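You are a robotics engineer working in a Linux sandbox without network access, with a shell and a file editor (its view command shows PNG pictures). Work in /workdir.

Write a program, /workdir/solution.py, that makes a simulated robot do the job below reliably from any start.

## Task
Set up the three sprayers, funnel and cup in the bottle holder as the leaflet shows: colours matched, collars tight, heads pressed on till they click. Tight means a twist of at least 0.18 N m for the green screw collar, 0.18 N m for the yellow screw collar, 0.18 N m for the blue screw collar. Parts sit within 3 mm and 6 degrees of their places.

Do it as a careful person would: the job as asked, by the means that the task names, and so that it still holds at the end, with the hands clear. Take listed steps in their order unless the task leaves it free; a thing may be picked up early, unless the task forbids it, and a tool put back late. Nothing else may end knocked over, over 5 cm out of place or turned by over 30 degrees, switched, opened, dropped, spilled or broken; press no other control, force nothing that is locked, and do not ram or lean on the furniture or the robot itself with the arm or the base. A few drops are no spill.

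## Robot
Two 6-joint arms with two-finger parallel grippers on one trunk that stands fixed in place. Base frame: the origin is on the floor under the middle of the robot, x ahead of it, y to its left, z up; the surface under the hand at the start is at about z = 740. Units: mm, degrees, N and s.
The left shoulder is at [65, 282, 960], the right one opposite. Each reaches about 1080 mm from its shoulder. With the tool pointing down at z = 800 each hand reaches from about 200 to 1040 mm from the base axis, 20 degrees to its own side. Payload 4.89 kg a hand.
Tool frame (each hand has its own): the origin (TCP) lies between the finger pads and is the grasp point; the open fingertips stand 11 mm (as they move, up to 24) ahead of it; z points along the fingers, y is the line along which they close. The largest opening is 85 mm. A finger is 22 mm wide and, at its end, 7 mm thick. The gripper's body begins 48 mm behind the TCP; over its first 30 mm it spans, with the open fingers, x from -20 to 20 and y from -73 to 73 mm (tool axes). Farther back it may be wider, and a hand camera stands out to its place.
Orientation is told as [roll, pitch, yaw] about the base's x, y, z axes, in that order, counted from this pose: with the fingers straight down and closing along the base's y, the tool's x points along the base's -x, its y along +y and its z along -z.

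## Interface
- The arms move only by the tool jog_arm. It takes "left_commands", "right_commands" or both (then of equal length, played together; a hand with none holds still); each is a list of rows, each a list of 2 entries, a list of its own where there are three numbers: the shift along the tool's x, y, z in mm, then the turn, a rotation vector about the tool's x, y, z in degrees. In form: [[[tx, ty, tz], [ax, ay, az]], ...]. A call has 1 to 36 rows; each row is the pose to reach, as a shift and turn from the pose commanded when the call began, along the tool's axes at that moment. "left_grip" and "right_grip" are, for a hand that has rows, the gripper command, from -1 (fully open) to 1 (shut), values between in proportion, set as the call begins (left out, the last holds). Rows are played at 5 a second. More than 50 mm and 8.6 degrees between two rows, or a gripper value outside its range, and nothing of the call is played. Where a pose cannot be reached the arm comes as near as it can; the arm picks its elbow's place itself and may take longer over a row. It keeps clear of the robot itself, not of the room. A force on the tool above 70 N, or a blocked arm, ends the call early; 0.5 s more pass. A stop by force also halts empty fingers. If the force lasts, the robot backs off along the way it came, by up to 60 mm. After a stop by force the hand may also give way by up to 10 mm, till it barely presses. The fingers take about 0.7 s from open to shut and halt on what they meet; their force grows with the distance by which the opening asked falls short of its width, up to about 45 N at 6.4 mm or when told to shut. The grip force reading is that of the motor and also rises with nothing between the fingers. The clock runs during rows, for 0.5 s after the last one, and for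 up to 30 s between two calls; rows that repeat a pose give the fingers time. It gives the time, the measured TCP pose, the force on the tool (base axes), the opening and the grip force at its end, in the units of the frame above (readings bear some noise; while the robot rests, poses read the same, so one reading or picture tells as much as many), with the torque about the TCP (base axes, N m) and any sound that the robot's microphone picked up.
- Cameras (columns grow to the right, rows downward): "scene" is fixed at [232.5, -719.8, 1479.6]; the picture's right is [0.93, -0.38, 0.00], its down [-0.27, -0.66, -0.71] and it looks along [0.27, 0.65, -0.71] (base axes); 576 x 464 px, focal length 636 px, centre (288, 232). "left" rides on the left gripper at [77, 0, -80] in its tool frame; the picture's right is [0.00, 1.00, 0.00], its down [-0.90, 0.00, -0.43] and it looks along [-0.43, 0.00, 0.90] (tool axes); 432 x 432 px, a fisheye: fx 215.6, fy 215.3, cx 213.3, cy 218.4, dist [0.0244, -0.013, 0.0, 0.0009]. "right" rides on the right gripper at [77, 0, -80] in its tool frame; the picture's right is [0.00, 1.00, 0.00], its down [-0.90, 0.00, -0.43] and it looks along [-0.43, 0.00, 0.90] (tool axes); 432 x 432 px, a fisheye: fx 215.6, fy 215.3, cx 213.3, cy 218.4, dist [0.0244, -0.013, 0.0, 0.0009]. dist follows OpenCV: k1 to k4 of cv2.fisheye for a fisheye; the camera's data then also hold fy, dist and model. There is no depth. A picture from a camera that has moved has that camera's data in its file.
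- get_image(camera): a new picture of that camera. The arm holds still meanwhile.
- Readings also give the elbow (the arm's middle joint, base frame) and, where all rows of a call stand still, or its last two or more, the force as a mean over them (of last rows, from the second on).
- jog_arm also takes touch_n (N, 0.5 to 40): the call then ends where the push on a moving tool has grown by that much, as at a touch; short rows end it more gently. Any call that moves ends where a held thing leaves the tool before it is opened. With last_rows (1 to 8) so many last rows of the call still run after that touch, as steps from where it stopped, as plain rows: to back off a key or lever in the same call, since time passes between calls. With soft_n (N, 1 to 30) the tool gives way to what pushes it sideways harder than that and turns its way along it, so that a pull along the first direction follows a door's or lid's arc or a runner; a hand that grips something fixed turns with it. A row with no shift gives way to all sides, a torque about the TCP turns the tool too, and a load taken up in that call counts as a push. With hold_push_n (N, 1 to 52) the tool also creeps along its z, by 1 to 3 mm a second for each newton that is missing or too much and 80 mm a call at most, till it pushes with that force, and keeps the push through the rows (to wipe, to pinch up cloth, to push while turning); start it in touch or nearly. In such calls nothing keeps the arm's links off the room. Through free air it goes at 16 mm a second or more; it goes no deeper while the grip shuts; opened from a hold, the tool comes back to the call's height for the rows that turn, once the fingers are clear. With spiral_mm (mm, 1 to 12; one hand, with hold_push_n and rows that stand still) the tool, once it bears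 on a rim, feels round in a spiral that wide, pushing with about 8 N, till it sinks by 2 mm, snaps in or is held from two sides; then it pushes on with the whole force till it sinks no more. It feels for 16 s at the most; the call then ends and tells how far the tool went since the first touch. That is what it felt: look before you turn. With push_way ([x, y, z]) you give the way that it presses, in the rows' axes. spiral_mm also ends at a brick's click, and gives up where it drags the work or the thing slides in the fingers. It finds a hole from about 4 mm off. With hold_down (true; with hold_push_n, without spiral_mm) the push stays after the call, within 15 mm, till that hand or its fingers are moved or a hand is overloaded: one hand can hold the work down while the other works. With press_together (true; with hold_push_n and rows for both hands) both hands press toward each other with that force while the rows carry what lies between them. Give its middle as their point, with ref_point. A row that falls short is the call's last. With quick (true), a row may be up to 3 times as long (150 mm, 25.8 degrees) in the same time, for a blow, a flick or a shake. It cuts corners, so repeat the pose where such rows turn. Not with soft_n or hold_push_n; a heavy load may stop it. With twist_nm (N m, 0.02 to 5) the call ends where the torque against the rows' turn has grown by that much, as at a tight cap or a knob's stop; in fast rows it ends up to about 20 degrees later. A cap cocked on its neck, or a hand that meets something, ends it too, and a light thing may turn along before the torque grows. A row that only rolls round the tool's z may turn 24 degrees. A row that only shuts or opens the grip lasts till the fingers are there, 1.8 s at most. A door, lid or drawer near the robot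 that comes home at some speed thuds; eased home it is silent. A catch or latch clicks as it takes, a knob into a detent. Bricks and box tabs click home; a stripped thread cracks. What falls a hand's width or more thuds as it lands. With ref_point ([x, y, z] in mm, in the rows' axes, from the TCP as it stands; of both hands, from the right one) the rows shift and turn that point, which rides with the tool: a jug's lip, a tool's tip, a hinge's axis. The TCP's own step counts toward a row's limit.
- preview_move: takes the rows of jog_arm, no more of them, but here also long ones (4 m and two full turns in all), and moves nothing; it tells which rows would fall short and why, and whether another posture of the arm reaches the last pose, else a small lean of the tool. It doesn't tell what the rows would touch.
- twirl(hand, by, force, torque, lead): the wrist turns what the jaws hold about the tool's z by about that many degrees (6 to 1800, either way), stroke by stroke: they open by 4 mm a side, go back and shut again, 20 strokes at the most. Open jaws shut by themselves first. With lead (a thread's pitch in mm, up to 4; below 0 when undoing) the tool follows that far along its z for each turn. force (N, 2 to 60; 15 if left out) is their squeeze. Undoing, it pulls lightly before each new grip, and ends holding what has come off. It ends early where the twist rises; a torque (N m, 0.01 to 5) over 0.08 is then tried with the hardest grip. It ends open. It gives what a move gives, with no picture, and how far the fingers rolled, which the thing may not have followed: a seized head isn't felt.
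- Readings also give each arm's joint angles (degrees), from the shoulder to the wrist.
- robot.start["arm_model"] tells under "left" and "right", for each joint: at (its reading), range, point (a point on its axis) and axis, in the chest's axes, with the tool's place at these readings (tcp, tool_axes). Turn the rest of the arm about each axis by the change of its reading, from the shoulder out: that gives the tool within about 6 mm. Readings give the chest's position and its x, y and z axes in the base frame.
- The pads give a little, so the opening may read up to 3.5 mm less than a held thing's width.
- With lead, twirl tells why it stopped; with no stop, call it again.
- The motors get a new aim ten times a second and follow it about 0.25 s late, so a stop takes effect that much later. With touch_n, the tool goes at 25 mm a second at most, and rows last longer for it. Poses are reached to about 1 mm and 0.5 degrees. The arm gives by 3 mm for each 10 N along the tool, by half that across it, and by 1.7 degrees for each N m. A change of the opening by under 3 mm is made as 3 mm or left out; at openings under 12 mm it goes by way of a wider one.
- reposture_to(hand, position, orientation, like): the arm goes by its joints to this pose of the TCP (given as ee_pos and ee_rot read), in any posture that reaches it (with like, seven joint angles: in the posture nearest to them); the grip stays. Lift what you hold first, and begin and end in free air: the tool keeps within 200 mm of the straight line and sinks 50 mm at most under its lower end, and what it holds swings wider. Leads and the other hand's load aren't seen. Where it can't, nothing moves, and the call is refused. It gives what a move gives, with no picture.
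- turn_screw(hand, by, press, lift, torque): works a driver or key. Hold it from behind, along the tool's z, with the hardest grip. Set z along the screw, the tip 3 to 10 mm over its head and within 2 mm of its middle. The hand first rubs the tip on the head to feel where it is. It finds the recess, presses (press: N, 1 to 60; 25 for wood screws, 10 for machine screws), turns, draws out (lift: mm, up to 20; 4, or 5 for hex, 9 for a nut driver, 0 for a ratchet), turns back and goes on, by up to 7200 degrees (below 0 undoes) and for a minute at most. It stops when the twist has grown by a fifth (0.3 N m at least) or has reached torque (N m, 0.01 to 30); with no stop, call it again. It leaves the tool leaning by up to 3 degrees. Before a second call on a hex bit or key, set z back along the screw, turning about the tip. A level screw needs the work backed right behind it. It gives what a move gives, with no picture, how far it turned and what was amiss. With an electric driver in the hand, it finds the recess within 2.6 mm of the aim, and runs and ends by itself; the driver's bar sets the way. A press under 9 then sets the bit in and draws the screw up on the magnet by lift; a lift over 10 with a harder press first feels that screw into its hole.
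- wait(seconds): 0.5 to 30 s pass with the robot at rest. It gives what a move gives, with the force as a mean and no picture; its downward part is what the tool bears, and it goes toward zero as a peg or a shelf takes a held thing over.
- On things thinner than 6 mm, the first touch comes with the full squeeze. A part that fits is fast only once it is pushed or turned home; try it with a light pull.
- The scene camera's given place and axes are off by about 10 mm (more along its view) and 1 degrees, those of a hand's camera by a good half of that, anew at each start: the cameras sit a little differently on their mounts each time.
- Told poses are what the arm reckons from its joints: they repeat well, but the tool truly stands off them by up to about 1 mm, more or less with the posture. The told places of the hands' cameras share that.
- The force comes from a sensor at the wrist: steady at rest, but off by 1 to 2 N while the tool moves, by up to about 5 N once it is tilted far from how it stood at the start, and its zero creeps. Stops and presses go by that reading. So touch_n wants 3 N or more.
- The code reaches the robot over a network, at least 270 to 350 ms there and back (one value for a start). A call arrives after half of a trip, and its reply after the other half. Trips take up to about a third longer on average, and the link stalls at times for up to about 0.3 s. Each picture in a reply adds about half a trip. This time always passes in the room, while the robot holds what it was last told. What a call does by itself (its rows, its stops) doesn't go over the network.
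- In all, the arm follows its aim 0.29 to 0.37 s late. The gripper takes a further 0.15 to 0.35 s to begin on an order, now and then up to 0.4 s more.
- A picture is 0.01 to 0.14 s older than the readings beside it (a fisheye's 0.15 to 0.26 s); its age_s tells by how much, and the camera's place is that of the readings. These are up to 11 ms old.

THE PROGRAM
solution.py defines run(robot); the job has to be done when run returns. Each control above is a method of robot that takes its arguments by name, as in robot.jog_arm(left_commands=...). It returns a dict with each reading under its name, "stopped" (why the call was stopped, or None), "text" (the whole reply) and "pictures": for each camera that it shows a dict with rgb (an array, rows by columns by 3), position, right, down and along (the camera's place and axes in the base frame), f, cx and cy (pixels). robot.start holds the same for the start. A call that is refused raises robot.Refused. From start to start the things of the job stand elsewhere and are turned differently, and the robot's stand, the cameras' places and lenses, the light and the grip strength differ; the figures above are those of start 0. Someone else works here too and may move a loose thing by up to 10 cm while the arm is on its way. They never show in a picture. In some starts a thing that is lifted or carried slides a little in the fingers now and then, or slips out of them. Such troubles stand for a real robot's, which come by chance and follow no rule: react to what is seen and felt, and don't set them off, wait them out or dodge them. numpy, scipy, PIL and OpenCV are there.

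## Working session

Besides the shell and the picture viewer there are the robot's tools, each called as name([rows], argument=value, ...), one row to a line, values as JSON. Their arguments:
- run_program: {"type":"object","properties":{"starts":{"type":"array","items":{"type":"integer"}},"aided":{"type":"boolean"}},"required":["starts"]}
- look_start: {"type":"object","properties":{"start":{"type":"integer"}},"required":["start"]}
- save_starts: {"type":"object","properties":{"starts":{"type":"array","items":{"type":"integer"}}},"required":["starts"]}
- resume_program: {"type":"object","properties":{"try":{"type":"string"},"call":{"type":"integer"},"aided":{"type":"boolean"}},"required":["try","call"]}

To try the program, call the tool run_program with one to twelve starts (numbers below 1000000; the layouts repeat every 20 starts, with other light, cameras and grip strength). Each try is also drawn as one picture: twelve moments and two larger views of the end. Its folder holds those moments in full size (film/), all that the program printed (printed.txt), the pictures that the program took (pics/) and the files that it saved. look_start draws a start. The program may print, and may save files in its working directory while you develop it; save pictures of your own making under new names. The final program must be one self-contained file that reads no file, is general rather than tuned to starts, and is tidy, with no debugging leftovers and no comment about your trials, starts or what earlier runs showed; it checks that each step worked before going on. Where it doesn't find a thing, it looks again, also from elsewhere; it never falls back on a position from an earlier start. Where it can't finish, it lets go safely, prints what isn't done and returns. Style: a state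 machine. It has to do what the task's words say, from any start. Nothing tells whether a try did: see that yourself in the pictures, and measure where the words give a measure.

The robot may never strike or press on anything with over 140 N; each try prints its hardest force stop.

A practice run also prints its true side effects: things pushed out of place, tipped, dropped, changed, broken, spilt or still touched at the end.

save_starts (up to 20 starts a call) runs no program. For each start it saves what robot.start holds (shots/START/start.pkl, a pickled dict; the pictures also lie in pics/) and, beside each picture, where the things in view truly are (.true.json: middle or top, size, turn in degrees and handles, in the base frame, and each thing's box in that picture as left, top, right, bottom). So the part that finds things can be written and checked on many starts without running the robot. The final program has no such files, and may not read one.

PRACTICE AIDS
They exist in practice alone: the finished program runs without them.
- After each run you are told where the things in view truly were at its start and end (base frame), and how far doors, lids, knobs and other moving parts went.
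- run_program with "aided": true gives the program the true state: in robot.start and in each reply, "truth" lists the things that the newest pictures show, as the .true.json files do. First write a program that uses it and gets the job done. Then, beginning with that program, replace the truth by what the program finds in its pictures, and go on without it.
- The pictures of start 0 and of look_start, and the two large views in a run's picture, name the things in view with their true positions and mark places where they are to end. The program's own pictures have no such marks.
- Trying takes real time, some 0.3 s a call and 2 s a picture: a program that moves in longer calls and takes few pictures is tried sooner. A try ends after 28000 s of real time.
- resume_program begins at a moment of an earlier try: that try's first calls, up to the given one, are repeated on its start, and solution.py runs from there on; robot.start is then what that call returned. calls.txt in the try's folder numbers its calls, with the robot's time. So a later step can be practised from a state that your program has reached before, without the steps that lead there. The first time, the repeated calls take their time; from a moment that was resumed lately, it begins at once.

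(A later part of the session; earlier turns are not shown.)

View /workdir/v/a.png

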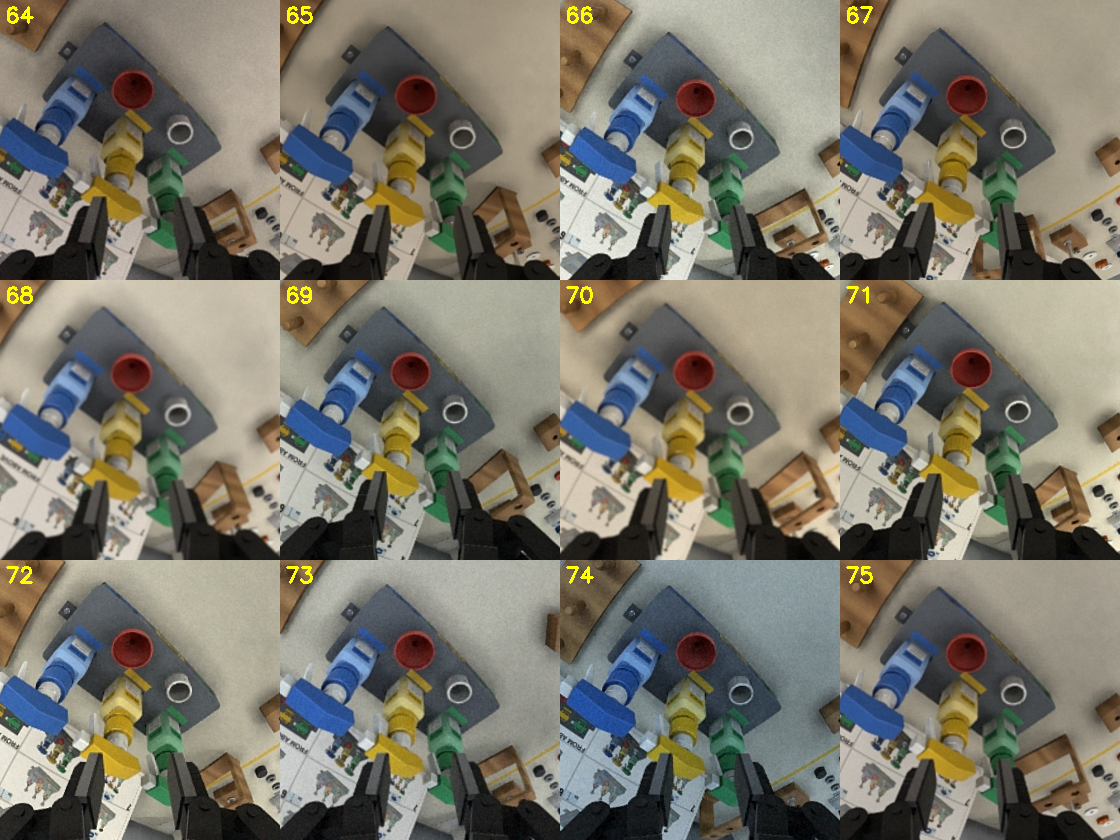

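```bash
cd /workdir && cmp solution.py dev/final_027.py && echo identical && python3 -m py_compile solution.py && wc -l solution.py && grep -nE "truth|open\(|pickle|imwrite|\.save\(" solution.py | head
```

```text
identical
1916 solution.py
```

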